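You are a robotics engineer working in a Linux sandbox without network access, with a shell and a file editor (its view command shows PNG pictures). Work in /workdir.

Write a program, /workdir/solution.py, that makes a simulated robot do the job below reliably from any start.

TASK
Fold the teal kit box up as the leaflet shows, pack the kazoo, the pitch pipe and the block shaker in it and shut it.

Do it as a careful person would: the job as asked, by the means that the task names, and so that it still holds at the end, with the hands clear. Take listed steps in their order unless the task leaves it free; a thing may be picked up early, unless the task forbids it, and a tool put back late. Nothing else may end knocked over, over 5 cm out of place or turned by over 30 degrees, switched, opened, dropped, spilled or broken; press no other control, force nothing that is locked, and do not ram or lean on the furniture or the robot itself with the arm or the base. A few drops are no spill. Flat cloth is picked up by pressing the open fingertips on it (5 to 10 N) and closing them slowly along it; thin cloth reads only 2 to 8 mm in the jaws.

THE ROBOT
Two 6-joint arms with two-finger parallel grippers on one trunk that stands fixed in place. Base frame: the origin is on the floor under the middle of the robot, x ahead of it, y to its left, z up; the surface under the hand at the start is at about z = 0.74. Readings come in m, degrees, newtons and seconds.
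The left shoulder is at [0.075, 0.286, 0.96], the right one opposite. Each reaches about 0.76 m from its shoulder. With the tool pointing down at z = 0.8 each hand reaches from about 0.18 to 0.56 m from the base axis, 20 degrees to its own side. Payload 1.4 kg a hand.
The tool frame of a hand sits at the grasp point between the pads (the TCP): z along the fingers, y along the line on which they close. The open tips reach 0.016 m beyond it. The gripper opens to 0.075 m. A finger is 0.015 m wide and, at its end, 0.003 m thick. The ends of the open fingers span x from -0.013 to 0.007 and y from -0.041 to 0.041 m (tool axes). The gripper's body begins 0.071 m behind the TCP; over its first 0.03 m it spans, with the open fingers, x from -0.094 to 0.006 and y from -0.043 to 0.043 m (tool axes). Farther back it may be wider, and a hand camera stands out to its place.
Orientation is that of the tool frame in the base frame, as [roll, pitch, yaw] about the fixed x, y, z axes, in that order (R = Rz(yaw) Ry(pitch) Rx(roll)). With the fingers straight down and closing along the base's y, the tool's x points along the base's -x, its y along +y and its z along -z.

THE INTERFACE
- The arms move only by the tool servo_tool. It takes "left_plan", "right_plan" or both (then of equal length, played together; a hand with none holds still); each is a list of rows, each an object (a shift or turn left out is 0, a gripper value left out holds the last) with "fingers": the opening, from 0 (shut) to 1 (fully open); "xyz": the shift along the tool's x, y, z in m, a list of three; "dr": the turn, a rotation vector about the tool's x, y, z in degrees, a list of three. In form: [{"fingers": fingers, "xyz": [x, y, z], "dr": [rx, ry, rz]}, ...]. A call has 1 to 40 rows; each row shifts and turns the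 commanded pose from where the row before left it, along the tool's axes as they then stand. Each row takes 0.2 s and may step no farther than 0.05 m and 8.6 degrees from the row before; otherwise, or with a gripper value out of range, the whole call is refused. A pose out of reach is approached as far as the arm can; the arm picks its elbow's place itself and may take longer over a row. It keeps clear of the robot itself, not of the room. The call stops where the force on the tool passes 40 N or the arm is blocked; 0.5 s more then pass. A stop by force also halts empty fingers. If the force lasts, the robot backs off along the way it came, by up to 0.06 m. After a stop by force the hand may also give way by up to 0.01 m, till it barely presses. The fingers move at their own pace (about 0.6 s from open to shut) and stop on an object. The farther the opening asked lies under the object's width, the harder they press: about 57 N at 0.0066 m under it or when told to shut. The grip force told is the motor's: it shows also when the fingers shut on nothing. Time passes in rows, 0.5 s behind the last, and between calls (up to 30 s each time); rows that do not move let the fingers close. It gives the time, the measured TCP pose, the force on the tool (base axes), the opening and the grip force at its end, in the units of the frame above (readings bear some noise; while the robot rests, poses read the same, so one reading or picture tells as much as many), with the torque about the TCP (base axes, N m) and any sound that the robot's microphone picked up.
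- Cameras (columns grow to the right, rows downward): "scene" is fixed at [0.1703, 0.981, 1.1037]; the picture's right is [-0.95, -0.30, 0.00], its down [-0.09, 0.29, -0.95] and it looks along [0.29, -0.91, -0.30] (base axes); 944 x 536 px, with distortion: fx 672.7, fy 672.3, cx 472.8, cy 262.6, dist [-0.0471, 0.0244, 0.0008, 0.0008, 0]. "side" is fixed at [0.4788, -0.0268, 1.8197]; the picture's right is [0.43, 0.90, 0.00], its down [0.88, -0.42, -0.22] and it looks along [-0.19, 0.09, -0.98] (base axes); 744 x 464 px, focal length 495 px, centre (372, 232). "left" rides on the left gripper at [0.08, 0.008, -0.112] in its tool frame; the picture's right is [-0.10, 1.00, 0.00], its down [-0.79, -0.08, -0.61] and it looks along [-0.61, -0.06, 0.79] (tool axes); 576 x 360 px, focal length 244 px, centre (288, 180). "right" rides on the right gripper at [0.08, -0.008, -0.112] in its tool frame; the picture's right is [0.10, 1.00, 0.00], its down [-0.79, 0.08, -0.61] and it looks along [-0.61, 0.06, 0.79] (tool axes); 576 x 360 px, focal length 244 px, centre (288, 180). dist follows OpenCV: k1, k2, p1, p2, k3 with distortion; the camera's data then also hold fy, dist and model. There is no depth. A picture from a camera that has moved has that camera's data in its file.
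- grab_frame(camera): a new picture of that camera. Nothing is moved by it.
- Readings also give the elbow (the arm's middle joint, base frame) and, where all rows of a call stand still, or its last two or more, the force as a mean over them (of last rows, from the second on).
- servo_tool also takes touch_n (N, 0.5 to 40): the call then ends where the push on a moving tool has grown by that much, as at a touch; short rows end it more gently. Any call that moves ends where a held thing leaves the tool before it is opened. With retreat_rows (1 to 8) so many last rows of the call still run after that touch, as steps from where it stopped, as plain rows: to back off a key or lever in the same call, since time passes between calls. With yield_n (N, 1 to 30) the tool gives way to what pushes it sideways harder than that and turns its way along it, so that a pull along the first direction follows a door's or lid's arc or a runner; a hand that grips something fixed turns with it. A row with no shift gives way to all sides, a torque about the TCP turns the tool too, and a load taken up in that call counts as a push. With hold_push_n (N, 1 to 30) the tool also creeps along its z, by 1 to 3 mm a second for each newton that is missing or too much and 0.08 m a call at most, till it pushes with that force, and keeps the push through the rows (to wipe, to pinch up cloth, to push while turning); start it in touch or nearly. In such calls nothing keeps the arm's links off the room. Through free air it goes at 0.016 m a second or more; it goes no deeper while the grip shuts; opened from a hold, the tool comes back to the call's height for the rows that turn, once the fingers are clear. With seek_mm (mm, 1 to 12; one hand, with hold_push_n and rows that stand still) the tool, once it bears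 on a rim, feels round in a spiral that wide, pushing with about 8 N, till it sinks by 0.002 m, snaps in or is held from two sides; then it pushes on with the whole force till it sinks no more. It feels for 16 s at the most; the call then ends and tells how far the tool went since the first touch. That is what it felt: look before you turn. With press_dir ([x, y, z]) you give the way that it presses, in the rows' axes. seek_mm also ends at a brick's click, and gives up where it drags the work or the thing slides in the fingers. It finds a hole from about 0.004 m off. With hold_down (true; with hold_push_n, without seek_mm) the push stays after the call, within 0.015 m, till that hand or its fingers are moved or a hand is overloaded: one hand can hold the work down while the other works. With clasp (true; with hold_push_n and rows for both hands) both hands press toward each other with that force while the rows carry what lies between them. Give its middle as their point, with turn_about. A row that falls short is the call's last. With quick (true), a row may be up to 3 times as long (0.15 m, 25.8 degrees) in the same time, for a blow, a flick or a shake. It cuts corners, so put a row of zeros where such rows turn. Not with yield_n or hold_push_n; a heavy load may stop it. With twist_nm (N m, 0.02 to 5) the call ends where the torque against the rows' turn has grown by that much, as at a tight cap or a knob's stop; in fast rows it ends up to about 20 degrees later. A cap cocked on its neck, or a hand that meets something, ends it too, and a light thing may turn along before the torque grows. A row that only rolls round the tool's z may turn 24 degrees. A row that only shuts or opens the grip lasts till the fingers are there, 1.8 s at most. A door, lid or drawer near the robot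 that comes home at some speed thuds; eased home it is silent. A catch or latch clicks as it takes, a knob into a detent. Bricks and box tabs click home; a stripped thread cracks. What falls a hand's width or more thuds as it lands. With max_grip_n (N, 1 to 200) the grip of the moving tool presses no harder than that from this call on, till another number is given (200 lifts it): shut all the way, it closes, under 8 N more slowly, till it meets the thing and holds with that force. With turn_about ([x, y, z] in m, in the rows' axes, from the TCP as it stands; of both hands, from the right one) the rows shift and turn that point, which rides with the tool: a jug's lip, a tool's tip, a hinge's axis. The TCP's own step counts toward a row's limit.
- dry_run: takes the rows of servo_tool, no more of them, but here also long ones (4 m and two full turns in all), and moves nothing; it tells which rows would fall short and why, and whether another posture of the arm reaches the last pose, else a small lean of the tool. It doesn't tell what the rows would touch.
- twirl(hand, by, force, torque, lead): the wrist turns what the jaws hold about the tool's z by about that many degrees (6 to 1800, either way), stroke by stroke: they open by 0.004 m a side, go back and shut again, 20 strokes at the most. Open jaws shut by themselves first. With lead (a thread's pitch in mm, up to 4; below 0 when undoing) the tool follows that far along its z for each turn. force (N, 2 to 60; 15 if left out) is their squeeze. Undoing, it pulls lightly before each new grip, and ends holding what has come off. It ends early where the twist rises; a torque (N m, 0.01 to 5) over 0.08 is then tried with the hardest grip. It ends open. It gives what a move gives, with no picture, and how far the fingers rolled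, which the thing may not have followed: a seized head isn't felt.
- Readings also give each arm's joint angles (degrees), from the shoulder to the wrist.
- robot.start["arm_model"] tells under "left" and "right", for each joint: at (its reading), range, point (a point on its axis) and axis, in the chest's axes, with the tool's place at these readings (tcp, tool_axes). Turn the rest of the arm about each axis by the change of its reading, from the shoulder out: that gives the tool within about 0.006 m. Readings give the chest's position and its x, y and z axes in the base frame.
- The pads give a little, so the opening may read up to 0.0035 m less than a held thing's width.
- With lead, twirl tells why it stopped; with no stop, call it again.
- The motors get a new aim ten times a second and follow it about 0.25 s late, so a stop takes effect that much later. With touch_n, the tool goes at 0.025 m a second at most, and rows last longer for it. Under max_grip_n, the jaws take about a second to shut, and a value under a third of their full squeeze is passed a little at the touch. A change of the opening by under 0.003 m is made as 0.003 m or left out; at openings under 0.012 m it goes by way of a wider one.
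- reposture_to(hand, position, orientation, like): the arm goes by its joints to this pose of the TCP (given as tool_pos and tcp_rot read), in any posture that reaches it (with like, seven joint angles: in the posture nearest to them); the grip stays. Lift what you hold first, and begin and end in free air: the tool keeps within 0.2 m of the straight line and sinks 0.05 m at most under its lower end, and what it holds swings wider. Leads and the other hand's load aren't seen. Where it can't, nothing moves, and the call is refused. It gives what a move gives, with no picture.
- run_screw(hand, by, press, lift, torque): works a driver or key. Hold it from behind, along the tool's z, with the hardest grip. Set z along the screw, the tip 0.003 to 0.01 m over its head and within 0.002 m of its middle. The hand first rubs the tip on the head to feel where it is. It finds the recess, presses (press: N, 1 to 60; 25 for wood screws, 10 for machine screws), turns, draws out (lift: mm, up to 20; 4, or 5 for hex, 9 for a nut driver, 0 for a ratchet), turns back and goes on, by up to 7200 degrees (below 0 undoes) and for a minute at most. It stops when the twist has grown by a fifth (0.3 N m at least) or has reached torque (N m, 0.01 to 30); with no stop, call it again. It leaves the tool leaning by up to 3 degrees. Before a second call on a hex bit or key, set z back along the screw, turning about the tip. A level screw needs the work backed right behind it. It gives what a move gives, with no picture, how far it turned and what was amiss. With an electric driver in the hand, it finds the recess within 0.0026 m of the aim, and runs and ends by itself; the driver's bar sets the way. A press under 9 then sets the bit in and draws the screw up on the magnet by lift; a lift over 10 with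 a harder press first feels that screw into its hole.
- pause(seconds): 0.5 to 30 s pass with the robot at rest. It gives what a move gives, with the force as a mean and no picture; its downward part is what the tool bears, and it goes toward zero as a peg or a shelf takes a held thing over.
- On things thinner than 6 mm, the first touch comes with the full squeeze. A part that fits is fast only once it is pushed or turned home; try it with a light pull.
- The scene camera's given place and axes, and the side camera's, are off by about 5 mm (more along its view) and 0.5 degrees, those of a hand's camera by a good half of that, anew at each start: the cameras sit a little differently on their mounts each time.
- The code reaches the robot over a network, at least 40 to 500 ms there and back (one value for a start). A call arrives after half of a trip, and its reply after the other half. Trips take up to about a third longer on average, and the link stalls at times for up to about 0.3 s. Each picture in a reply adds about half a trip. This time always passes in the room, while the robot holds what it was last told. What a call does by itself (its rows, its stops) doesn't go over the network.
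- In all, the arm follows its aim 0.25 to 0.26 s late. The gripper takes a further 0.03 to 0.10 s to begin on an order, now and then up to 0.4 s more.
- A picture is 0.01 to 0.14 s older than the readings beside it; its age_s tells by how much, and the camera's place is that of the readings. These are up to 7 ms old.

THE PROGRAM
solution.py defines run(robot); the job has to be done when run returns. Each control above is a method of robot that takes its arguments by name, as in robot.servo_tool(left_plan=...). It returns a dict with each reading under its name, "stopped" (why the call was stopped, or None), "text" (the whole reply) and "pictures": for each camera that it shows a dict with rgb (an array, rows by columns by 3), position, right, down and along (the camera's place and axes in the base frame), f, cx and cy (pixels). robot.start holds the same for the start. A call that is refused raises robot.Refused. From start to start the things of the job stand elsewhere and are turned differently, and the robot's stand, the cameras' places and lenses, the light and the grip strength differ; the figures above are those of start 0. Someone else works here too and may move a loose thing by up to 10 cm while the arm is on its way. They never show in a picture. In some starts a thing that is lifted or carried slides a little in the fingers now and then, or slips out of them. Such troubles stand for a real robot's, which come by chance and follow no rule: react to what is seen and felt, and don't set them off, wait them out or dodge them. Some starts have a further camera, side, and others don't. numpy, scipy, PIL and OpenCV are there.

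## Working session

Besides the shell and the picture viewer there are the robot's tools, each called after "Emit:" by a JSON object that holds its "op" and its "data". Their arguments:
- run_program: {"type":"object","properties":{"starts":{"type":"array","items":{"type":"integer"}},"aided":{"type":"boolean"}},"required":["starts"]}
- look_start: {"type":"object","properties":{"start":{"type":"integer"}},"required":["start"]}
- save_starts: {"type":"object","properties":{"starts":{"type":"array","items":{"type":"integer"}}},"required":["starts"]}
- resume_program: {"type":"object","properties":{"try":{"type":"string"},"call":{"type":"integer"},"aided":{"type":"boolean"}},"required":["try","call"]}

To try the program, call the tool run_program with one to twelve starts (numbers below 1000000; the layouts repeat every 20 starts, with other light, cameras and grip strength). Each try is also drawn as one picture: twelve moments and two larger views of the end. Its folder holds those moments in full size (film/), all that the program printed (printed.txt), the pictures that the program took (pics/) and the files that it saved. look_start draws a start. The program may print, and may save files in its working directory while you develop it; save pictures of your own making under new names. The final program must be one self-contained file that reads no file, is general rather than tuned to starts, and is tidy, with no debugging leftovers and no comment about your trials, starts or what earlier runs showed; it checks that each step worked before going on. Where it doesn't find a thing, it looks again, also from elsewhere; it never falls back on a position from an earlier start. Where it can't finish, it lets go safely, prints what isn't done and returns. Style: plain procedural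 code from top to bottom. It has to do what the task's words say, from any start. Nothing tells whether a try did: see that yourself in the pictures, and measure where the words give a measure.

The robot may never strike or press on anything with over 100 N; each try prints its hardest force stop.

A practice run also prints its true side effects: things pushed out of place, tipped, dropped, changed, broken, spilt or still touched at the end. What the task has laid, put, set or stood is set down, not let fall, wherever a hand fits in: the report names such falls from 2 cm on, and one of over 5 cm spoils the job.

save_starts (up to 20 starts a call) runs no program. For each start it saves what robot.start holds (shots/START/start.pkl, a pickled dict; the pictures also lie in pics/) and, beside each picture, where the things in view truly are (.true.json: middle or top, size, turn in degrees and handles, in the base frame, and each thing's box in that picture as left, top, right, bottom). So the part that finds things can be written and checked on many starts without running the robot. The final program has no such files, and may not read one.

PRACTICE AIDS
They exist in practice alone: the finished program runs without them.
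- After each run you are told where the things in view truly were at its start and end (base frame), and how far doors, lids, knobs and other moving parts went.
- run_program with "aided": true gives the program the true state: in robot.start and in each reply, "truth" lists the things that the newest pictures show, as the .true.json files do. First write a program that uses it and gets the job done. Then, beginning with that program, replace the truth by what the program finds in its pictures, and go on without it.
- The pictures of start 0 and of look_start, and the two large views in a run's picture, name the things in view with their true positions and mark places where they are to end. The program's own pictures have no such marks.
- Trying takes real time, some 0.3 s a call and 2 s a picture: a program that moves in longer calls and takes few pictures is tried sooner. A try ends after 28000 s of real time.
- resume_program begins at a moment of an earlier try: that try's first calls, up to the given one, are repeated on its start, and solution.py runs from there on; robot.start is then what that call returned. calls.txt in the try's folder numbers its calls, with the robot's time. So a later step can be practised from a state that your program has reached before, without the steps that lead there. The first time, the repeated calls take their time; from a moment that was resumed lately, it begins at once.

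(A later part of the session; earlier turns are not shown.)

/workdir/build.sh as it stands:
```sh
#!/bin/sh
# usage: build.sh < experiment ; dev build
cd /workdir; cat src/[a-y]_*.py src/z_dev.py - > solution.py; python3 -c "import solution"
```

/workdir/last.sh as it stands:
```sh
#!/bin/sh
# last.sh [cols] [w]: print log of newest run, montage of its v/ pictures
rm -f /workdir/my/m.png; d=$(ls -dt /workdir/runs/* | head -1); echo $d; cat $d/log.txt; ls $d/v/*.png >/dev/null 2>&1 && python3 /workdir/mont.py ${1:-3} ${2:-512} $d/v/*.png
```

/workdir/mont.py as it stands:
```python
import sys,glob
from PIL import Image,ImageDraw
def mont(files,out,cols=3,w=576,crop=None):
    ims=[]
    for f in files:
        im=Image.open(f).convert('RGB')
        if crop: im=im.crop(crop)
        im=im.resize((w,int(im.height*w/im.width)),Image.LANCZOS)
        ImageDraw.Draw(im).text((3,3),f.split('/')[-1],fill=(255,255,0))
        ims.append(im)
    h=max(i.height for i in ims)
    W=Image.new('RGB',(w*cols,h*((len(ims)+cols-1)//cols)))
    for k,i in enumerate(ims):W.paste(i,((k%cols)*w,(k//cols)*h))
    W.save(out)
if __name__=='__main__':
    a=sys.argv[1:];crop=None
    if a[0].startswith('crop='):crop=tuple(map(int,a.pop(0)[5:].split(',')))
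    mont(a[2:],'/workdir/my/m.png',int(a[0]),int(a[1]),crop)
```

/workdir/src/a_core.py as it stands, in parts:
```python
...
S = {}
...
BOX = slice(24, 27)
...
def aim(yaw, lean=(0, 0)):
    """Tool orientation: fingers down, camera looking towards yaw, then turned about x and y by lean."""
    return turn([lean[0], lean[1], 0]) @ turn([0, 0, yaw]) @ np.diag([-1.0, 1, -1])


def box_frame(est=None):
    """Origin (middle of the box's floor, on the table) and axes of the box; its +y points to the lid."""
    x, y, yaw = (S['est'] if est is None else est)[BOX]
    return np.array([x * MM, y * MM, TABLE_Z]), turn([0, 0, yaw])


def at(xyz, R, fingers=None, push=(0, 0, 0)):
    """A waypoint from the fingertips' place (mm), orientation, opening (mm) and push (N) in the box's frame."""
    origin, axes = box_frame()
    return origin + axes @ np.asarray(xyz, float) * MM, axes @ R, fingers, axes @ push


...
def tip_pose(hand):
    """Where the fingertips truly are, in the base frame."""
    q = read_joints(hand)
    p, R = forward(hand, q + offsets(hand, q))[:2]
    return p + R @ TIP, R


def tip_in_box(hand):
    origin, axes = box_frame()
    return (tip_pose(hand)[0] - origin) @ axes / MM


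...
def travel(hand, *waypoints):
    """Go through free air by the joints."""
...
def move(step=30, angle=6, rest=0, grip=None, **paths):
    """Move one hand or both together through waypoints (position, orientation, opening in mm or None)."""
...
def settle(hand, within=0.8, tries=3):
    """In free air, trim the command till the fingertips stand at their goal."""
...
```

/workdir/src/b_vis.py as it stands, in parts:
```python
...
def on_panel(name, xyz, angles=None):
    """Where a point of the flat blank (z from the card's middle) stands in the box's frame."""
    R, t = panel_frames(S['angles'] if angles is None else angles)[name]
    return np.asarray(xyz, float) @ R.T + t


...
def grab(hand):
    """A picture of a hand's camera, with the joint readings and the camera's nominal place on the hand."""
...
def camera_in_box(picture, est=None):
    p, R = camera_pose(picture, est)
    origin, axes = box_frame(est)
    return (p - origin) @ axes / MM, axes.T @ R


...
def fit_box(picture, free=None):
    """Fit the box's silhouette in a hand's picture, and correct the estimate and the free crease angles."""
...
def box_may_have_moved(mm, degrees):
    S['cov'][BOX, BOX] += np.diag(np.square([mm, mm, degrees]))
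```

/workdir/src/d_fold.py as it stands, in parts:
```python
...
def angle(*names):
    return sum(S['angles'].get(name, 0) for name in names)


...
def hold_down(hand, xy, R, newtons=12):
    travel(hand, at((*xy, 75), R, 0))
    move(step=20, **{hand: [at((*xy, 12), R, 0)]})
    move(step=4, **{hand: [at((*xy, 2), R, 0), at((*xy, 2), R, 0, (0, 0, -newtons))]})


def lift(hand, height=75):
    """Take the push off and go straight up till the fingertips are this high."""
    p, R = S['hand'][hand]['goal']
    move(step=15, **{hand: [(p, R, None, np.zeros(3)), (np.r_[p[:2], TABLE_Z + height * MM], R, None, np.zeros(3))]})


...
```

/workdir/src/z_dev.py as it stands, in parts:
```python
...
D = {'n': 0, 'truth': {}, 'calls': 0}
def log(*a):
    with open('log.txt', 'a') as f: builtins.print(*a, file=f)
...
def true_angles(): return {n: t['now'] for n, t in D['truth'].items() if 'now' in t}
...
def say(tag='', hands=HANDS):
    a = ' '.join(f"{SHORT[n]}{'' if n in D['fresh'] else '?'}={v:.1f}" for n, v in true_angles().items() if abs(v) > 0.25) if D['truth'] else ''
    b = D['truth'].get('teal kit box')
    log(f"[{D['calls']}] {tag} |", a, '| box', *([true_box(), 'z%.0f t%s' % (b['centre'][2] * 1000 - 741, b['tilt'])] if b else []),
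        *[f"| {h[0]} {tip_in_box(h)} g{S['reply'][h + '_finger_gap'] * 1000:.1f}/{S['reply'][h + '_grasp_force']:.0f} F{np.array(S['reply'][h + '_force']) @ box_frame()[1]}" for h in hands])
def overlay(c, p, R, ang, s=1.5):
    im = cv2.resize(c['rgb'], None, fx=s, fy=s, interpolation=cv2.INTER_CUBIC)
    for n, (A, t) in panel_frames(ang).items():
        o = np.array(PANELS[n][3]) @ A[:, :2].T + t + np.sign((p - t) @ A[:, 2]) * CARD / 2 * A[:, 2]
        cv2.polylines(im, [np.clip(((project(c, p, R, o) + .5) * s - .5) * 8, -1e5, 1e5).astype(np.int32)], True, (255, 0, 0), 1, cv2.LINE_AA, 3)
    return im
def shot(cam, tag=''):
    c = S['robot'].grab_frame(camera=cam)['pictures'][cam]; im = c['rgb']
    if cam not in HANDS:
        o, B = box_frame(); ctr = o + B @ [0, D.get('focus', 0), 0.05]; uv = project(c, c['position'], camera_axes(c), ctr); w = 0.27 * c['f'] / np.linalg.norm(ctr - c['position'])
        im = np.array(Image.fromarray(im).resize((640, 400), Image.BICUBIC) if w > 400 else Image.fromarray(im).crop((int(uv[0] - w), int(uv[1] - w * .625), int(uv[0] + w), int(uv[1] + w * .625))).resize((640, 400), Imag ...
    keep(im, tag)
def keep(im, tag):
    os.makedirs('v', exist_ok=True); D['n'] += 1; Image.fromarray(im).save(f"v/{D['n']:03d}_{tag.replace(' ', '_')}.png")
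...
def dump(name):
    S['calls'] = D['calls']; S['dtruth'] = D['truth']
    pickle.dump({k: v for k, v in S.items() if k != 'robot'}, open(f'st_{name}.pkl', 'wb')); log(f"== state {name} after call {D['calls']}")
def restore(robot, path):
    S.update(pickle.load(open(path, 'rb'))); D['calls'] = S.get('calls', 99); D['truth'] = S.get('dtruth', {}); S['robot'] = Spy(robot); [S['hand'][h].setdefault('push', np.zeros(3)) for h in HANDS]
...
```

View /workdir/my/m.png

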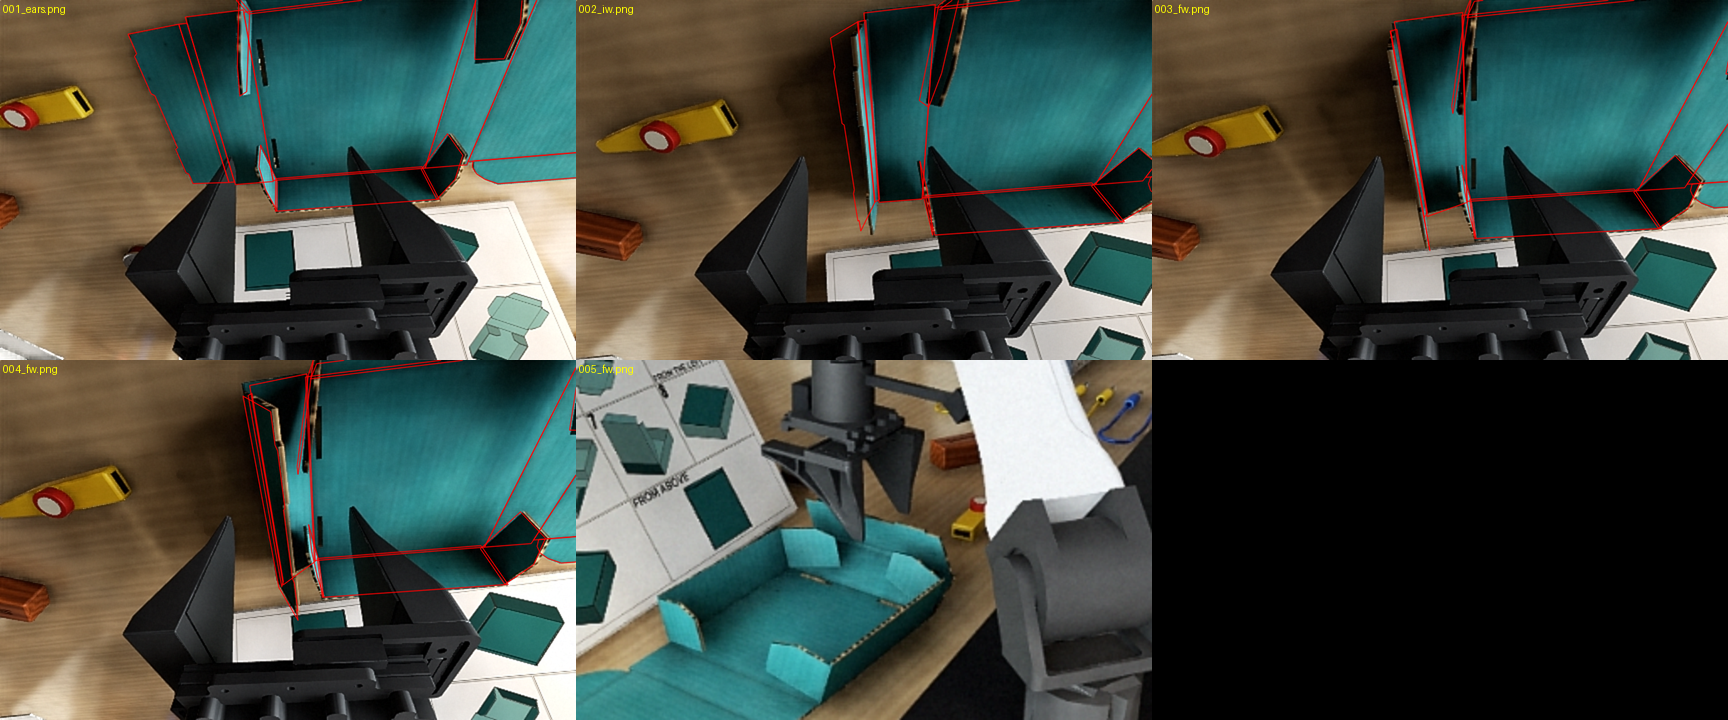

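```bash
cd /workdir && cat >> src/d_fold.py <<'E'


def roll_front_wall(hand):
    """Push the front wall up with the lower finger, turn the inner wall down with the upper one, and squeeze."""
    def pose(y, z, lean, gap, order=None):
        R = aim(0, (lean, 0))
        return at(np.array([-15, y, z]) + R[:, 1] * gap / 2, R, gap if order is None else order)

    travel(hand, pose(-165, 60, 45, 75))
    move(step=10, **{hand: [pose(-130, 12, 45, 75)]})
    settle(hand); say('under', [hand]); shot(hand, 'under')
    for k, p in enumerate([(-108, 12, 45, 75), (-100, 15, 45, 75), (-93, 22, 45, 70), (-86, 25, 45, 60), (-86, 22, 30, 48), (-86, 19, 15, 40), (-86, 15, 5, 28), (-87, 14, 0, 18), (-87, 14, 0, 14)]):
        move(step=4, angle=3, grip=15, **{hand: [pose(*p)]}); say(str(p), [hand])
        if k in (3, 5, 7): shot(hand, f'k{k}')
    move(grip=25, rest=4, **{hand: [pose(-87, 14, 0, 10, 0)]}); say('squeeze', [hand]); log(S['reply']['text'][-400:]); shot(hand, 'sq')
    S['reply'] = S['robot'].pause(seconds=5)
    move(rest=2, **{hand: [pose(-87, 14, 0, 10, 35)]}); say('open', [hand])
    lift(hand, 90); shot(hand, 'up'); say('up', [hand])
E
cat > exp.py <<'E'
def exp(robot):
    restore(robot, '/workdir/runs/023_start13/st_fw1.pkl'); D['focus'] = -0.08; S['angles'].update(true_angles())
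    travel('left', at((-10, 25, 85), aim(0, (-20, 0)), 0))
    c = grab('left'); box_may_have_moved(2, .5); log(fit_box(c), S['est'][BOX]); 
    hold_down('left', (-10, 25), aim(0, (-35, 0)), 14)
    travel('right', at((-15, -140, 110), aim(0, (30, 0)), 75))
    c = grab('right'); log(fit_box(c), S['fit'][2:], S['est'][BOX]); keep(overlay(c, *camera_in_box(c), S['angles']), 'r'); dump('preroll')
    roll_front_wall('right')
    lift('left'); shot('scene', 'fw'); dump('front')
E
./build.sh < exp.py
```

```text
(no output)
```

Emit:
{"op": "resume_program", "data": {"try": "023_start13", "call": 235, "aided": true}}

```text
start 13: the program ran to its end; ended at 641 s after 33 calls; force stops 0; side effects: wb box front is still touched; wb box inner is still touched; picture: runs/024_start13/film.png
truly, at the start (base frame, m): teal kit box middle [0.365, 0.103, 0.741], turned -3.0 degrees; kazoo middle [0.323, -0.196, 0.753], turned 91.0 degrees; teal kit box inside top [0.365, 0.104, 0.743], turned -3.0 degrees; pitch pipe middle [0.555, -0.205, 0.749], turned 166.0 degrees; block shaker middle [0.412, -0.341, 0.755], turned -123.0 degrees; teal kit box left side middle [0.261, 0.108, 0.741], turned to 0.0 degrees (shut 90.0, open 0.0); teal kit box front wall middle [0.359, -0.007, 0.741], turned to -0.0 degrees (shut 90.0, open 0.0); teal kit box left front ear middle [0.255, -0.003, 0.741], turned to -0.0 degrees (shut 90.0, open 0.0); teal kit box wall top middle [0.357, -0.032, 0.741], turned to -0.0 degrees (shut 90.0, open 0.0); teal kit box inner wall middle [0.356, -0.058, 0.741], turned to 0.0 degrees (shut 90.0, open 0.0); teal kit box back wall middle [0.371, 0.212, 0.741], turned to -0.0 degrees (shut 90.0, open 0.0); teal kit box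 right side middle [0.469, 0.097, 0.741], turned to 0.0 degrees (shut 90.0, open 0.0); teal kit box left back ear middle [0.267, 0.217, 0.741], turned to 0.0 degrees (shut 90.0, open 0.0); teal kit box right front ear middle [0.462, -0.015, 0.741], turned to -0.0 degrees (shut 90.0, open 0.0); teal kit box right back ear middle [0.475, 0.205, 0.741], turned to 0.0 degrees (shut 90.0, open 0.0); leaflet middle [0.61, 0.089, 0.873], turned -91.0 degrees
truly, at the end (base frame, m): teal kit box middle [0.372, 0.093, 0.782], turned -6.0 degrees; kazoo middle [0.323, -0.196, 0.753], turned 91.0 degrees; teal kit box inside top [0.373, 0.095, 0.782], turned -6.0 degrees; pitch pipe middle [0.555, -0.205, 0.749], turned 166.0 degrees; block shaker middle [0.412, -0.341, 0.755], turned -123.0 degrees; teal kit box front wall middle [0.362, 0.0, 0.826], turned to 48.1 degrees (shut 90.0, open 0.0); teal kit box inner wall middle [0.364, 0.017, 0.857], turned to 16.6 degrees (shut 90.0, open 0.0); teal kit box wall top middle [0.362, -0.006, 0.848], turned to 80.5 degrees (shut 90.0, open 0.0); teal kit box left front ear middle [0.304, 0.023, 0.834], turned to 80.4 degrees (shut 90.0, open 0.0); teal kit box right front ear middle [0.422, 0.01, 0.833], turned to 78.9 degrees (shut 90.0, open 0.0); teal kit box left side middle [0.286, 0.108, 0.802], turned to 75.4 degrees (shut 90.0, open 0.0); teal kit box left back ear middle [0.32, 0.19, 0.784], turned to 82.9 degrees (shut 90.0, open 0.0); teal kit box right side middle [0.458, 0.09, 0.803], turned to 78.8 degrees (shut 90.0, open 0.0); teal kit box back wall middle [0.384, 0.198, 0.754], turned to 8.1 degrees (shut 90.0, open 0.0); teal kit box right back ear middle [0.444, 0.18, 0.782], turned to 74.3 degrees (shut 90.0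, open 0.0); teal kit box lid middle [0.395, 0.301, 0.747], turned to 5.4 degrees (shut 90.0, open 0.0)
truly, parts that move: teal kit box left side turns from 90 (shut) to 0 (open) degrees: 0 at the start, 0 to 75.4 on the way, 75.4 at the end; teal kit box front wall turns from 90 (shut) to 0 (open) degrees: -0 at the start, -0.1 to 70.7 on the way, 48.1 at the end; teal kit box left front ear turns from 90 (shut) to 0 (open) degrees: -0 at the start, -0 to 103.4 on the way, 80.4 at the end; teal kit box wall top turns from 90 (shut) to 0 (open) degrees: -0 at the start, -0 to 124.2 on the way, 80.5 at the end; teal kit box inner wall turns from 90 (shut) to 0 (open) degrees: 0 at the start, 0 to 23.6 on the way, 16.6 at the end; teal kit box back wall turns from 90 (shut) to 0 (open) degrees: -0 at the start, -0.1 to 12.6 on the way, 8.1 at the end; teal kit box right side turns from 90 (shut) to 0 (open) degrees: 0 at the start, 0 to 88.1 on the way, 78.8 at the end; teal kit box left back ear turns from 90 (shut) to 0 (open) degrees: 0 at the start, 0 to 83.2 on the way, 82.9 at the end
```

```bash
cd /workdir && ./last.sh 3 576
```

```text
/workdir/runs/024_start13
143 [372.2  85.3  -6.4]
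117 (117, 138, array([ 3.1, -0.4,  1.1,  0.1,  0. ,  0.2])) [372.3  86.6  -6.5]
== state preroll after call 242
[247] under | nS=73.0 FW=31.9 nFE=80.0 WT=71.9 IW=10.1 fS=78.0 nBE=82.9 fFE=78.6 fBE=74.8 | box [373.  96.  -6.] z0 t0 | r [ -16.6 -105.9   37.1] g74.2/0 F[ 1.8  1.1 -1.5]
[249] (-108, 12, 45, 75) | nS=73.0 FW=31.9 nFE=80.0 WT=71.9 IW=10.1 fS=78.0 nBE=82.9 fFE=78.6 fBE=74.7 | box [373.  96.  -6.] z0 t0 | r [-16.3 -82.2  37.6] g74.2/0 F[-1.7 -2.4  1.8]
[250] (-100, 15, 45, 75) | nS=73.0 FW=35.1 nFE=80.0 WT=71.9 IW=10.1 fS=78.0 nBE=82.9 fFE=78.6 fBE=74.7 | box [373.  96.  -6.] z0 t0 | r [-16.3 -77.4  37.3] g74.2/0 F[-0.3 -1.7  1.2]
[251] (-93, 22, 45, 70) | nS=73.0 FW=41.3 nFE=80.0 WT=71.9 IW=10.1 fS=78.0 nBE=82.9 fFE=78.6 fBE=74.7 | box [373.  96.  -6.] z0 t0 | r [-16.2 -74.6  40.1] g71.4/1 F[-0.6 -2.  -2.2]
[252] (-86, 25, 45, 60) | nS=73.0 FW=49.2 nFE=80.0 WT=71.8 IW=10.1 fS=78.0 nBE=82.9 fFE=78.6 fBE=74.6 | box [373.  96.  -6.] z0 t0 | r [-16.4 -73.5  37.8] g60.8/1 F[-2.2 -3.   0. ]
[254] (-86, 22, 30, 48) | nS=73.0 FW=52.6 nFE=80.0 WT=71.8 IW=10.1 fS=78.0 nBE=82.9 fFE=78.6 fBE=74.5 | box [373.  96.  -6.] z0 t0 | r [-17.5 -76.3  27. ] g49.3/1 F[-2.9 -5.1  0.9]
[255] (-86, 19, 15, 40) | nS=73.0 FW=60.9 nFE=88.6 WT=76.5 IW=12.7 fS=77.4 nBE=82.9 fFE=83.1 fBE=74.5 | box [373.  96.  -6.] z0 t0 | r [-17.9 -75.7  22.1] g46.7/13 F[-3.9 -4.7  0.2]
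[257] (-86, 15, 5, 28) | nS=74.0 FW=68.4 nFE=99.7 WT=76.5 IW=13.4 fS=77.7 nBE=82.9 fFE=93.5 fBE=74.5 | box [373.  96.  -6.] z0 t0 | r [-17.9 -74.3  20.3] g46.4/13 F[-3.7 -4.9  2. ]
[258] (-87, 14, 0, 18) | nS=74.8 FW=70.7 nFE=103.4 WT=76.5 IW=13.9 fS=78.3 nBE=82.9 fFE=96.9 fBE=74.5 | box [373.  96.  -6.] z0 t0 | r [-17.7 -75.2  19.5] g46.1/11 F[-3.3 -3.8  1.8]
[260] (-87, 14, 0, 14) | nS=74.9 FW=68.7 nFE=101.2 WT=77.3 IW=14.0 fS=78.4 nBE=82.9 fFE=94.7 fBE=74.4 | box [373.  96.  -6.] z0 t0 | r [-16.3 -77.4  19.3] g45.8/9 F[-0.1  2.3  0.3]
[261] squeeze | nS=75.1 FW=67.7 nFE=100.3 WT=76.4 IW=16.0 fS=78.6 nBE=82.9 fFE=93.7 fBE=74.4 | box [373.  96.  -6.] z0 t0 | r [-15.4 -78.8  19.2] g45.1/24 F[2.1 2.1 0.6]
ht_mean force: [2.12, 1.99, 0.9]
right_ft_torque: [0.17, 0.05, -0.08]
right_finger_gap: 0.0451
right_grasp_force: 24.2
right_joint angles: [42.8, 50.4, 0.0, 79.4, 48.5, 86.9, 50.1]
right_elbow: [0.2239, -0.1479, 1.128]
right joints allow a turn about the tool's z of: [60.0, -170.0]
chest position: [-0.0, -0.0002, 0.9602]
chest axes: [[1.0, 0.0, 0.0002], [0.0, 1.0, 0.0001], [-0.0002, -0.0001, 1.0]]
[264] open | nS=75.3 FW=67.1 nFE=100.0 WT=76.4 IW=16.8 fS=78.8 nBE=82.9 fFE=93.2 fBE=74.4 | box [373.  96.  -6.] z0 t0 | r [-15.3 -79.3  19. ] g45.1/24 F[2.  2.1 0.7]
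[266] up | nS=75.4 FW=60.5 nFE=81.3 WT=70.3 IW=16.9 BW=12.6 fS=78.8 nBE=82.9 fFE=81.7 fBE=74.3 | box [373.  93.  -6.] z19 t13 | r [-14.7 -78.3  60.8] g45.1/24 F[ -2.    0.7 -10.9]
== state front after call 268
```

View /workdir/my/m.png

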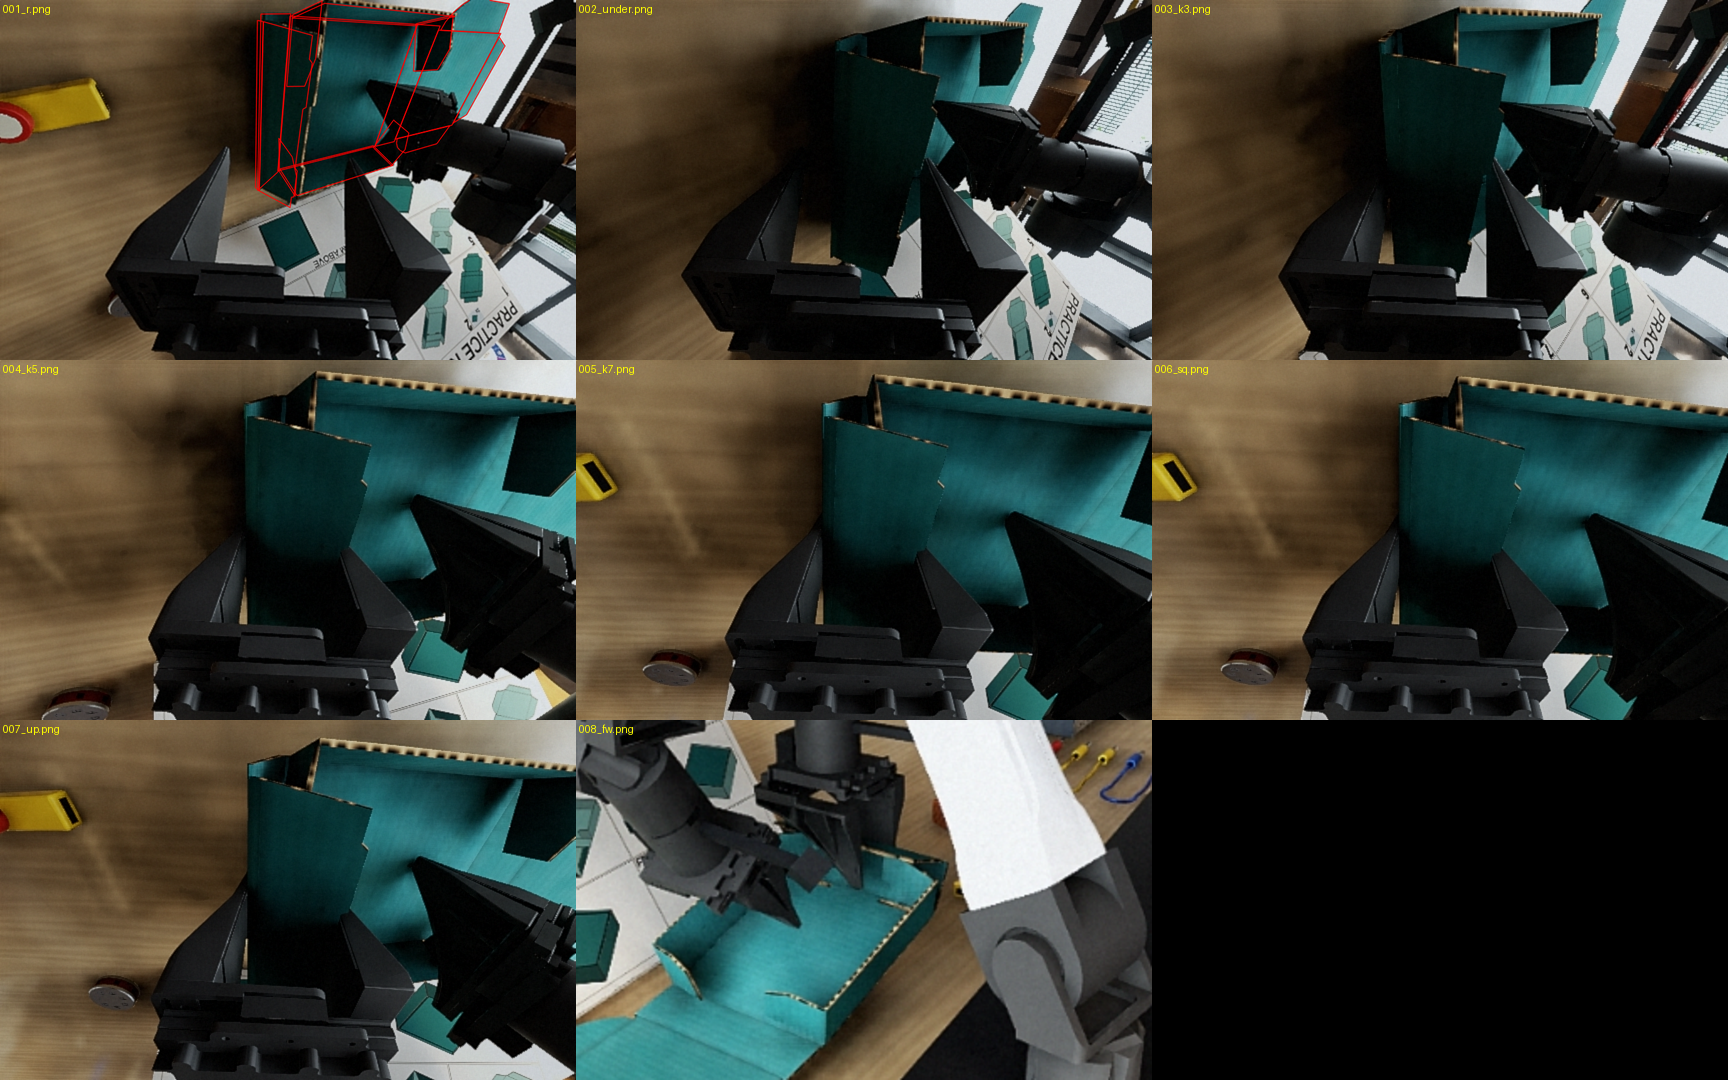

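```bash
cd /workdir && python3 - <<'E'
s=open('src/d_fold.py').read()
i=s.index('def roll_front_wall')
s=s[:i]+'''def roll_front_wall(hand):
    """Push the front wall up with the lower finger, turn the inner wall down with the upper one, and squeeze."""
    def pose(y, z, lean, gap, push=(0, 0), order=None):
        R = aim(0, (lean, 0))
        return at(np.array([-15, y, z]) + R[:, 1] * gap / 2, R, gap if order is None else order, (0, *push))

    def note(tag):
        y = box_frame()[1].T @ tip_pose(hand)[1][:, 1]; g = S['reply'][hand + '_finger_gap'] * 500
        say(f'{tag} O {(tip_in_box(hand) - y * g)[1:]} I {(tip_in_box(hand) + y * g)[1:]} lean {np.degrees(np.arcsin(y[2])):.0f}', [])

    travel(hand, pose(-165, 60, 45, 75))
    move(step=10, **{hand: [pose(-125, 12, 45, 75)]})
    for k, p in enumerate([(-108, 14, 45, 75, (2, 2)), (-96, 22, 45, 75, (3, 2)), (-87, 27, 45, 75, (5, 1)), (-85, 27, 45, 60, (6, 0)), (-85, 22, 30, 45, (6, -1)), (-85, 18, 15, 36, (5, -2)),
                           (-85, 14, 5, 26, (4, -2)), (-86, 13, 0, 18, (2, -2)), (-87, 13, 0, 14, (1, -1))]):
        move(step=4, angle=3, grip=15, **{hand: [pose(*p)]}); note(str(p))
        if k in (2, 4, 5, 7): shot(hand, f'k{k}')
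    move(grip=25, rest=4, **{hand: [pose(-87, 13, 0, 10, order=0)]}); say('squeeze', [hand]); shot(hand, 'sq')
    S['reply'] = S['robot'].pause(seconds=5)
    move(rest=2, **{hand: [pose(-87, 13, 0, 10, order=60)]}); say('open', [hand])
    lift(hand, 90); shot(hand, 'up'); say('up', [hand])
'''
open('src/d_fold.py','w').write(s)
E
cat > exp.py <<'E'
def exp(robot):
    restore(robot, '/workdir/runs/024_start13/st_preroll.pkl'); D['focus'] = -0.08
    roll_front_wall('right')
    lift('left'); shot('scene', 'fw'); dump('front')
E
./build.sh < exp.py
```

```text
(no output)
```

Emit:
{"op": "resume_program", "data": {"try": "024_start13", "call": 242, "aided": true}}

```text
start 13: the program ran to its end; ended at 639 s after 23 calls; force stops 0; side effects: none; picture: runs/025_start13/film.png
truly, at the start (base frame, m): teal kit box middle [0.365, 0.103, 0.741], turned -3.0 degrees; kazoo middle [0.323, -0.196, 0.753], turned 91.0 degrees; teal kit box inside top [0.365, 0.104, 0.743], turned -3.0 degrees; pitch pipe middle [0.555, -0.205, 0.749], turned 166.0 degrees; block shaker middle [0.412, -0.341, 0.755], turned -123.0 degrees; teal kit box left side middle [0.261, 0.108, 0.741], turned to 0.0 degrees (shut 90.0, open 0.0); teal kit box front wall middle [0.359, -0.007, 0.741], turned to -0.0 degrees (shut 90.0, open 0.0); teal kit box left front ear middle [0.255, -0.003, 0.741], turned to -0.0 degrees (shut 90.0, open 0.0); teal kit box wall top middle [0.357, -0.032, 0.741], turned to -0.0 degrees (shut 90.0, open 0.0); teal kit box inner wall middle [0.356, -0.058, 0.741], turned to 0.0 degrees (shut 90.0, open 0.0); teal kit box back wall middle [0.371, 0.212, 0.741], turned to -0.0 degrees (shut 90.0, open 0.0); teal kit box right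 side middle [0.469, 0.097, 0.741], turned to 0.0 degrees (shut 90.0, open 0.0); teal kit box left back ear middle [0.267, 0.217, 0.741], turned to 0.0 degrees (shut 90.0, open 0.0); teal kit box right front ear middle [0.462, -0.015, 0.741], turned to -0.0 degrees (shut 90.0, open 0.0); teal kit box right back ear middle [0.475, 0.205, 0.741], turned to 0.0 degrees (shut 90.0, open 0.0); leaflet middle [0.61, 0.089, 0.873], turned -91.0 degrees
truly, at the end (base frame, m): teal kit box middle [0.373, 0.097, 0.742], turned -6.0 degrees; kazoo middle [0.323, -0.196, 0.753], turned 91.0 degrees; teal kit box inside top [0.373, 0.098, 0.743], turned -6.0 degrees; pitch pipe middle [0.555, -0.205, 0.749], turned 166.0 degrees; block shaker middle [0.412, -0.341, 0.755], turned -123.0 degrees; teal kit box inner wall middle [0.362, -0.004, 0.798], turned to 9.1 degrees (shut 90.0, open 0.0); teal kit box wall top middle [0.36, -0.019, 0.777], turned to 72.1 degrees (shut 90.0, open 0.0); teal kit box left front ear middle [0.306, 0.015, 0.769], turned to 80.1 degrees (shut 90.0, open 0.0); teal kit box front wall middle [0.362, -0.005, 0.758], turned to 46.2 degrees (shut 90.0, open 0.0); teal kit box left back ear middle [0.321, 0.189, 0.768], turned to 82.9 degrees (shut 90.0, open 0.0); teal kit box right front ear middle [0.42, 0.002, 0.768], turned to 78.7 degrees (shut 90.0, open 0.0); teal kit box left side middle [0.287, 0.106, 0.764], turned to 79.5 degrees (shut 90.0, open 0.0); teal kit box right back ear middle [0.443, 0.18, 0.768], turned to 73.0 degrees (shut 90.0, open 0.0); teal kit box back wall middle [0.384, 0.205, 0.742], turned to 0.0 degrees (shut 90.0, open 0.0); teal kit box right side middle [0.457, 0.087, 0.764], turned to 80.3 degrees (shut 90.0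, open 0.0); teal kit box lid middle [0.395, 0.309, 0.742], turned to -0.0 degrees (shut 90.0, open 0.0)
truly, parts that move: teal kit box left side turns from 90 (shut) to 0 (open) degrees: 0 at the start, 0 to 92.1 on the way, 79.5 at the end; teal kit box front wall turns from 90 (shut) to 0 (open) degrees: -0 at the start, -0 to 85.1 on the way, 46.2 at the end; teal kit box left front ear turns from 90 (shut) to 0 (open) degrees: -0 at the start, -0 to 114.8 on the way, 80.1 at the end; teal kit box wall top turns from 90 (shut) to 0 (open) degrees: -0 at the start, -0 to 88.2 on the way, 72.1 at the end; teal kit box inner wall turns from 90 (shut) to 0 (open) degrees: 0 at the start, 0 to 20.8 on the way, 9.1 at the end; teal kit box back wall turns from 90 (shut) to 0 (open) degrees: -0 at the start, -0 to -0 on the way, 0 at the end; teal kit box right side turns from 90 (shut) to 0 (open) degrees: 0 at the start, 0 to 90.8 on the way, 80.3 at the end; teal kit box left back ear turns from 90 (shut) to 0 (open) degrees: 0 at the start, 0 to 82.9 on the way, 82.9 at the end
```

```bash
cd /workdir && ./last.sh 3 480
```

```text
/workdir/runs/025_start13
[245] (-108, 14, 45, 75, (2, 2)) O [-102.7   20.5] I [-51.3  74.5] lean 46 | nS=73.0 FW=43.8 nFE=80.0 WT=71.9 IW=10.1 fS=78.0 nBE=82.9 fFE=78.6 fBE=74.8 | box [373.  96.  -6.] z0 t0
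[246] (-96, 22, 45, 75, (3, 2)) O [-96.8  23.9] I [-44.   76.6] lean 45 | nS=73.0 FW=54.1 nFE=80.0 WT=71.9 IW=10.1 fS=77.9 nBE=82.9 fFE=78.9 fBE=74.8 | box [373.  96.  -6.] z0 t0
[247] (-87, 27, 45, 75, (5, 1)) O [-89.4  28.2] I [-36.2  80.5] lean 45 | nS=73.0 FW=70.6 nFE=89.2 WT=66.9 IW=10.1 fS=76.9 nBE=82.9 fFE=84.8 fBE=74.7 | box [373.  96.  -6.] z0 t0
[249] (-85, 27, 45, 60, (6, 0)) O [-86.5  28.2] I [-42.6  71.1] lean 44 | nS=73.0 FW=78.0 nFE=96.6 WT=63.2 IW=9.4 fS=76.9 nBE=82.9 fFE=91.9 fBE=73.5 | box [373.  97.  -6.] z0 t0
[250] (-85, 22, 30, 45, (6, -1)) O [-84.2  28.2] I [-37.3  56.9] lean 32 | nS=78.0 FW=82.1 nFE=108.7 WT=70.1 IW=14.3 fS=80.4 nBE=82.9 fFE=102.3 fBE=73.3 | box [373.  97.  -6.] z0 t0
[252] (-85, 18, 15, 36, (5, -2)) O [-83.5  27.9] I [-34.   43.1] lean 17 | nS=88.0 FW=85.1 nFE=114.8 WT=81.6 IW=15.7 fS=87.8 nBE=82.9 fFE=106.3 fBE=73.3 | box [373.  97.  -6.] z0 t0
[254] (-85, 14, 5, 26, (4, -2)) O [-86.9  26.8] I [-37.7  33.5] lean 8 | nS=92.1 FW=81.5 nFE=109.2 WT=88.2 IW=18.9 fS=90.8 nBE=82.9 fFE=99.9 fBE=73.3 | box [373.  97.  -6.] z0 t0
[255] (-86, 13, 0, 18, (2, -2)) O [-88.9  26.5] I [-39.1  29.7] lean 4 | nS=92.1 FW=81.7 nFE=109.1 WT=87.5 IW=20.0 fS=90.8 nBE=82.9 fFE=100.0 fBE=73.3 | box [373.  97.  -6.] z0 t0
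[257] (-87, 13, 0, 14, (1, -1)) O [-89.5  27.3] I [-39.7  30.5] lean 4 | nS=92.1 FW=81.7 nFE=108.8 WT=87.4 IW=20.0 fS=90.7 nBE=82.9 fFE=99.8 fBE=73.3 | box [373.  97.  -6.] z0 t0
[258] squeeze | nS=92.1 FW=80.8 nFE=107.5 WT=87.4 IW=20.8 fS=90.7 nBE=82.9 fFE=98.4 fBE=73.3 | box [373.  97.  -6.] z0 t0 | r [-12.3 -67.   28.6] g49.6/25 F[-0.9  1.8  2.6]
[261] open | nS=79.5 FW=59.1 nFE=81.6 WT=72.2 IW=9.1 fS=80.8 nBE=82.9 fFE=82.3 fBE=73.3 | box [373.  97.  -6.] z0 t0 | r [-11.  -77.7  23.5] g60.5/0 F[-1.5 -0.6  1.7]
[263] up | nS=79.5 FW=46.2 nFE=80.1 WT=72.1 IW=9.1 fS=80.8 nBE=82.9 fFE=78.7 fBE=73.3 | box [373.  97.  -6.] z0 t0 | r [-13.4 -83.7  87.2] g60.5/0 F[-0.3 -0.7 -1.8]
== state front after call 265
```

View /workdir/my/m.png

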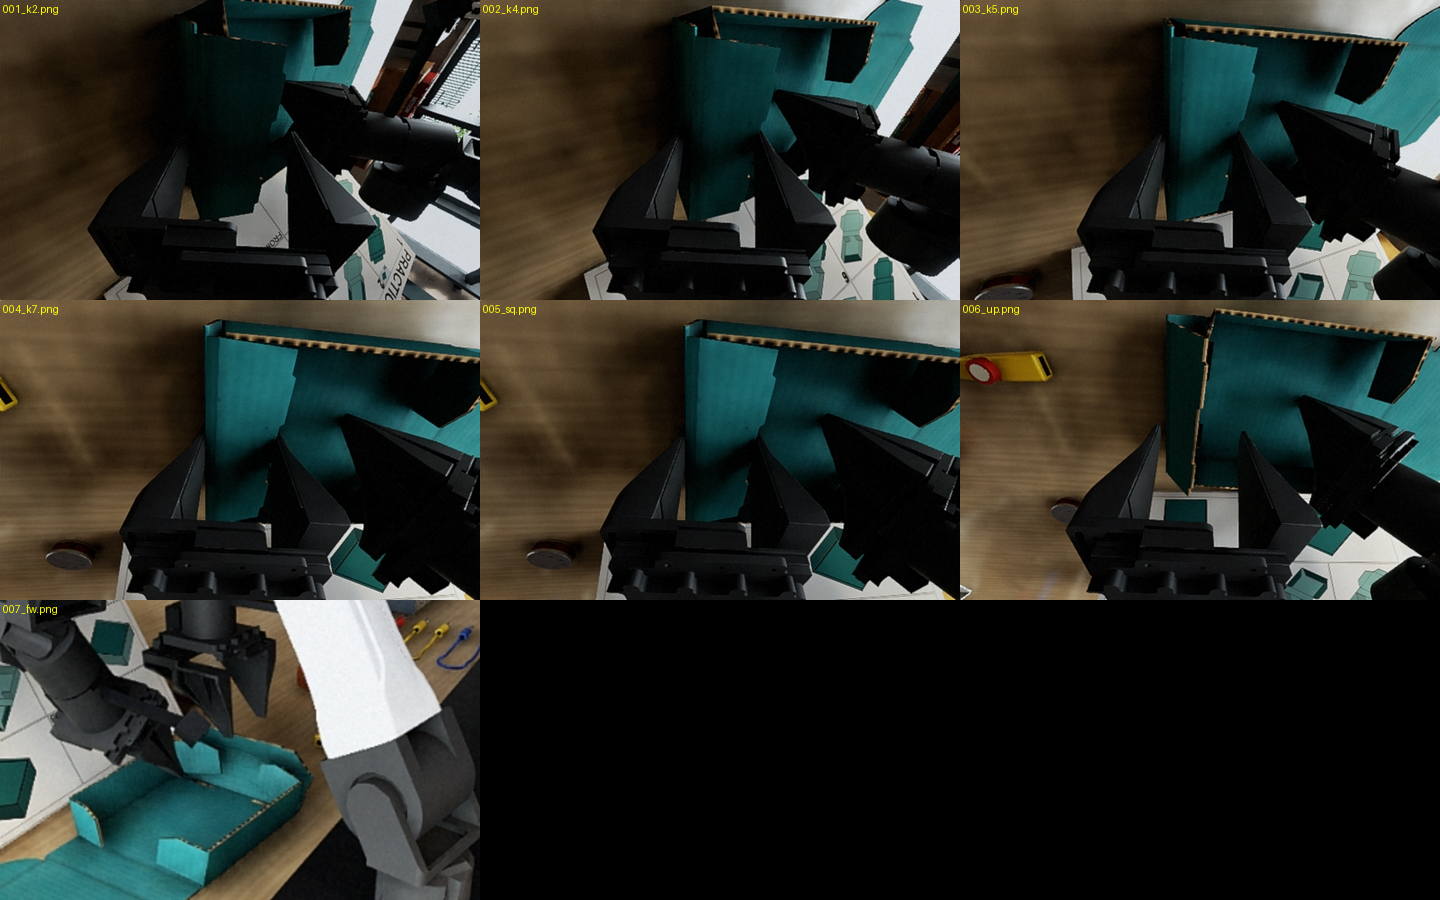

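```bash
cd /workdir && python3 - <<'E'
s=open('src/d_fold.py').read()
i=s.index('def roll_front_wall')
s=s[:i]+'''def roll_front_wall(hand):
    """Pull the front wall up by the inner wall, keep it up with one finger, and turn the inner wall in with the other."""
    def pose(y, z, lean, gap, push=(0, 0), order=None):
        R = aim(0, (lean, 0))
        return at(np.array([-15, y, z]) + R[:, 1] * gap / 2, R, gap if order is None else order, (0, *push))

    def holding(wall, bent, gap=3, depth=20, push=(0, 0)):
        folded = {'front wall': wall, 'wall top': 0.85 * bent, 'inner wall': 0.15 * bent}
        _, y, z = on_panel('inner wall', (0, -180.8 + depth, -gap / 2), folded)
        return pose(y, z, 90 - wall - bent, gap, push, gap if gap > 3 else 0)

    def note(tag):
        y = box_frame()[1].T @ tip_pose(hand)[1][:, 1]; g = S['reply'][hand + '_finger_gap'] * 500
        say(f'{tag} O {(tip_in_box(hand) - y * g)[1:]} I {(tip_in_box(hand) + y * g)[1:]} g{2 * g:.0f} lean {np.degrees(np.arcsin(y[2])):.0f}', [])

    bent = angle('wall top', 'inner wall')
    travel(hand, holding(0, bent, 45, -25))
    move(step=10, **{hand: [holding(0, bent, 45)]})
    settle(hand)
    move(grip=12, rest=3, **{hand: [holding(0, bent)]}); note('gripped')
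    for s in (0.25, 0.5, 0.75, 1):
        move(step=5, **{hand: [holding(90 * t, bent * (1 - t), push=(5 * t, 1.5)) for t in (s - 0.125, s)]}); note(f's{s}')
    shot(hand, 'pulled')
    for k, p in enumerate([(-87, 72, 0, 18, (5, 0)), (-87, 30, 0, 18, (5, -3)), (-86, 31, 0, 18, (5, 0)), (-86, 31, 10, 75, (5, 0)), (-86, 31, 60, 75, (5, 0)), (-86, 31, 60, 42, (5, 0)),
                           (-86, 26, 36, 40, (5, -3)), (-86, 22, 20, 34, (4, -4)), (-86, 18, 6, 26, (3, -4)), (-86, 16, 0, 18, (2, -3)), (-87, 16, 0, 13, (1, -1))]):
        move(step=4, angle=3, grip=15, rest=3 * (k == 5), **{hand: [pose(*p)]}); note(str(p))
        if k in (2, 4, 5, 7, 9): shot(hand, f'k{k}')
    move(grip=25, rest=4, **{hand: [pose(-87, 16, 0, 10, order=0)]}); note('squeeze'); shot(hand, 'sq')
    S['reply'] = S['robot'].pause(seconds=5)
    move(rest=2, **{hand: [pose(-87, 16, 0, 10, order=60)]}); say('open', [hand])
    lift(hand, 100); shot(hand, 'up'); say('up', [hand])
'''
open('src/d_fold.py','w').write(s)
E
cat > exp.py <<'E'
def exp(robot):
    restore(robot, '/workdir/runs/023_start13/st_iw.pkl'); D['focus'] = -0.08; S['angles'].update(true_angles())
    travel('left', at((-10, 25, 85), aim(0, (-20, 0)), 0))
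    c = grab('left'); box_may_have_moved(2, .5); log(fit_box(c), S['est'][BOX]); 
    hold_down('left', (-10, 25), aim(0, (-35, 0)), 14)
    travel('right', at((-15, -150, 120), aim(0, (15, 0)), 75))
    c = grab('right'); box_may_have_moved(2, .5); log(fit_box(c), S['fit'][2:], S['est'][BOX]); keep(overlay(c, *camera_in_box(c), S['angles']), 'r'); dump('preroll')
    roll_front_wall('right')
    lift('left'); shot('scene', 'fw'); dump('front')
E
./build.sh < exp.py
```

```text
(no output)
```

Emit:
{"op": "resume_program", "data": {"try": "023_start13", "call": 215, "aided": true}}

```text
start 13: the program ran to its end; ended at 613 s after 42 calls; force stops 0; side effects: none; picture: runs/026_start13/film.png
truly, at the start (base frame, m): teal kit box middle [0.365, 0.103, 0.741], turned -3.0 degrees; kazoo middle [0.323, -0.196, 0.753], turned 91.0 degrees; teal kit box inside top [0.365, 0.104, 0.743], turned -3.0 degrees; pitch pipe middle [0.555, -0.205, 0.749], turned 166.0 degrees; block shaker middle [0.412, -0.341, 0.755], turned -123.0 degrees; teal kit box left side middle [0.261, 0.108, 0.741], turned to 0.0 degrees (shut 90.0, open 0.0); teal kit box front wall middle [0.359, -0.007, 0.741], turned to -0.0 degrees (shut 90.0, open 0.0); teal kit box left front ear middle [0.255, -0.003, 0.741], turned to -0.0 degrees (shut 90.0, open 0.0); teal kit box wall top middle [0.357, -0.032, 0.741], turned to -0.0 degrees (shut 90.0, open 0.0); teal kit box inner wall middle [0.356, -0.058, 0.741], turned to 0.0 degrees (shut 90.0, open 0.0); teal kit box back wall middle [0.371, 0.212, 0.741], turned to -0.0 degrees (shut 90.0, open 0.0); teal kit box right side middle [0.469, 0.097, 0.741], turned to 0.0 degrees (shut 90.0, open 0.0); teal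 kit box left back ear middle [0.267, 0.217, 0.741], turned to 0.0 degrees (shut 90.0, open 0.0); teal kit box right front ear middle [0.462, -0.015, 0.741], turned to -0.0 degrees (shut 90.0, open 0.0); teal kit box right back ear middle [0.475, 0.205, 0.741], turned to 0.0 degrees (shut 90.0, open 0.0); leaflet middle [0.61, 0.089, 0.873], turned -91.0 degrees
truly, at the end (base frame, m): teal kit box middle [0.373, 0.098, 0.742], turned -6.0 degrees; kazoo middle [0.323, -0.196, 0.753], turned 91.0 degrees; teal kit box inside top [0.373, 0.099, 0.743], turned -6.0 degrees; pitch pipe middle [0.555, -0.205, 0.749], turned 166.0 degrees; block shaker middle [0.412, -0.341, 0.755], turned -123.0 degrees; teal kit box inner wall middle [0.358, -0.032, 0.779], turned to 10.4 degrees (shut 90.0, open 0.0); teal kit box left front ear middle [0.302, 0.017, 0.771], turned to 80.1 degrees (shut 90.0, open 0.0); teal kit box left back ear middle [0.318, 0.191, 0.77], turned to 82.9 degrees (shut 90.0, open 0.0); teal kit box left side middle [0.285, 0.107, 0.763], turned to 73.0 degrees (shut 90.0, open 0.0); teal kit box right back ear middle [0.444, 0.182, 0.768], turned to 71.4 degrees (shut 90.0, open 0.0); teal kit box right front ear middle [0.42, 0.003, 0.769], turned to 78.6 degrees (shut 90.0, open 0.0); teal kit box front wall middle [0.361, -0.01, 0.746], turned to 10.7 degrees (shut 90.0, open 0.0); teal kit box wall top middle [0.358, -0.033, 0.753], turned to 70.9 degrees (shut 90.0, open 0.0); teal kit box back wall middle [0.384, 0.206, 0.742], turned to -0.0 degrees (shut 90.0, open 0.0); teal kit box right side middle [0.457, 0.089, 0.764], turned to 80.0 degrees (shut 90.0, open 0.0); teal kit box lid middle [0.395, 0.31, 0.741], turned to -0.0 degrees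 (shut 90.0, open 0.0)
truly, parts that move: teal kit box left side turns from 90 (shut) to 0 (open) degrees: 0 at the start, 0 to 73 on the way, 73 at the end; teal kit box front wall turns from 90 (shut) to 0 (open) degrees: -0 at the start, -0.1 to 62.6 on the way, 10.7 at the end; teal kit box left front ear turns from 90 (shut) to 0 (open) degrees: -0 at the start, -0 to 83.8 on the way, 80.1 at the end; teal kit box wall top turns from 90 (shut) to 0 (open) degrees: -0 at the start, -0 to 124.2 on the way, 70.9 at the end; teal kit box inner wall turns from 90 (shut) to 0 (open) degrees: 0 at the start, 0 to 23.6 on the way, 10.4 at the end; teal kit box back wall turns from 90 (shut) to 0 (open) degrees: -0 at the start, -0.1 to -0 on the way, -0 at the end; teal kit box right side turns from 90 (shut) to 0 (open) degrees: 0 at the start, 0 to 88.1 on the way, 80 at the end; teal kit box left back ear turns from 90 (shut) to 0 (open) degrees: 0 at the start, 0 to 83.2 on the way, 82.9 at the end
```

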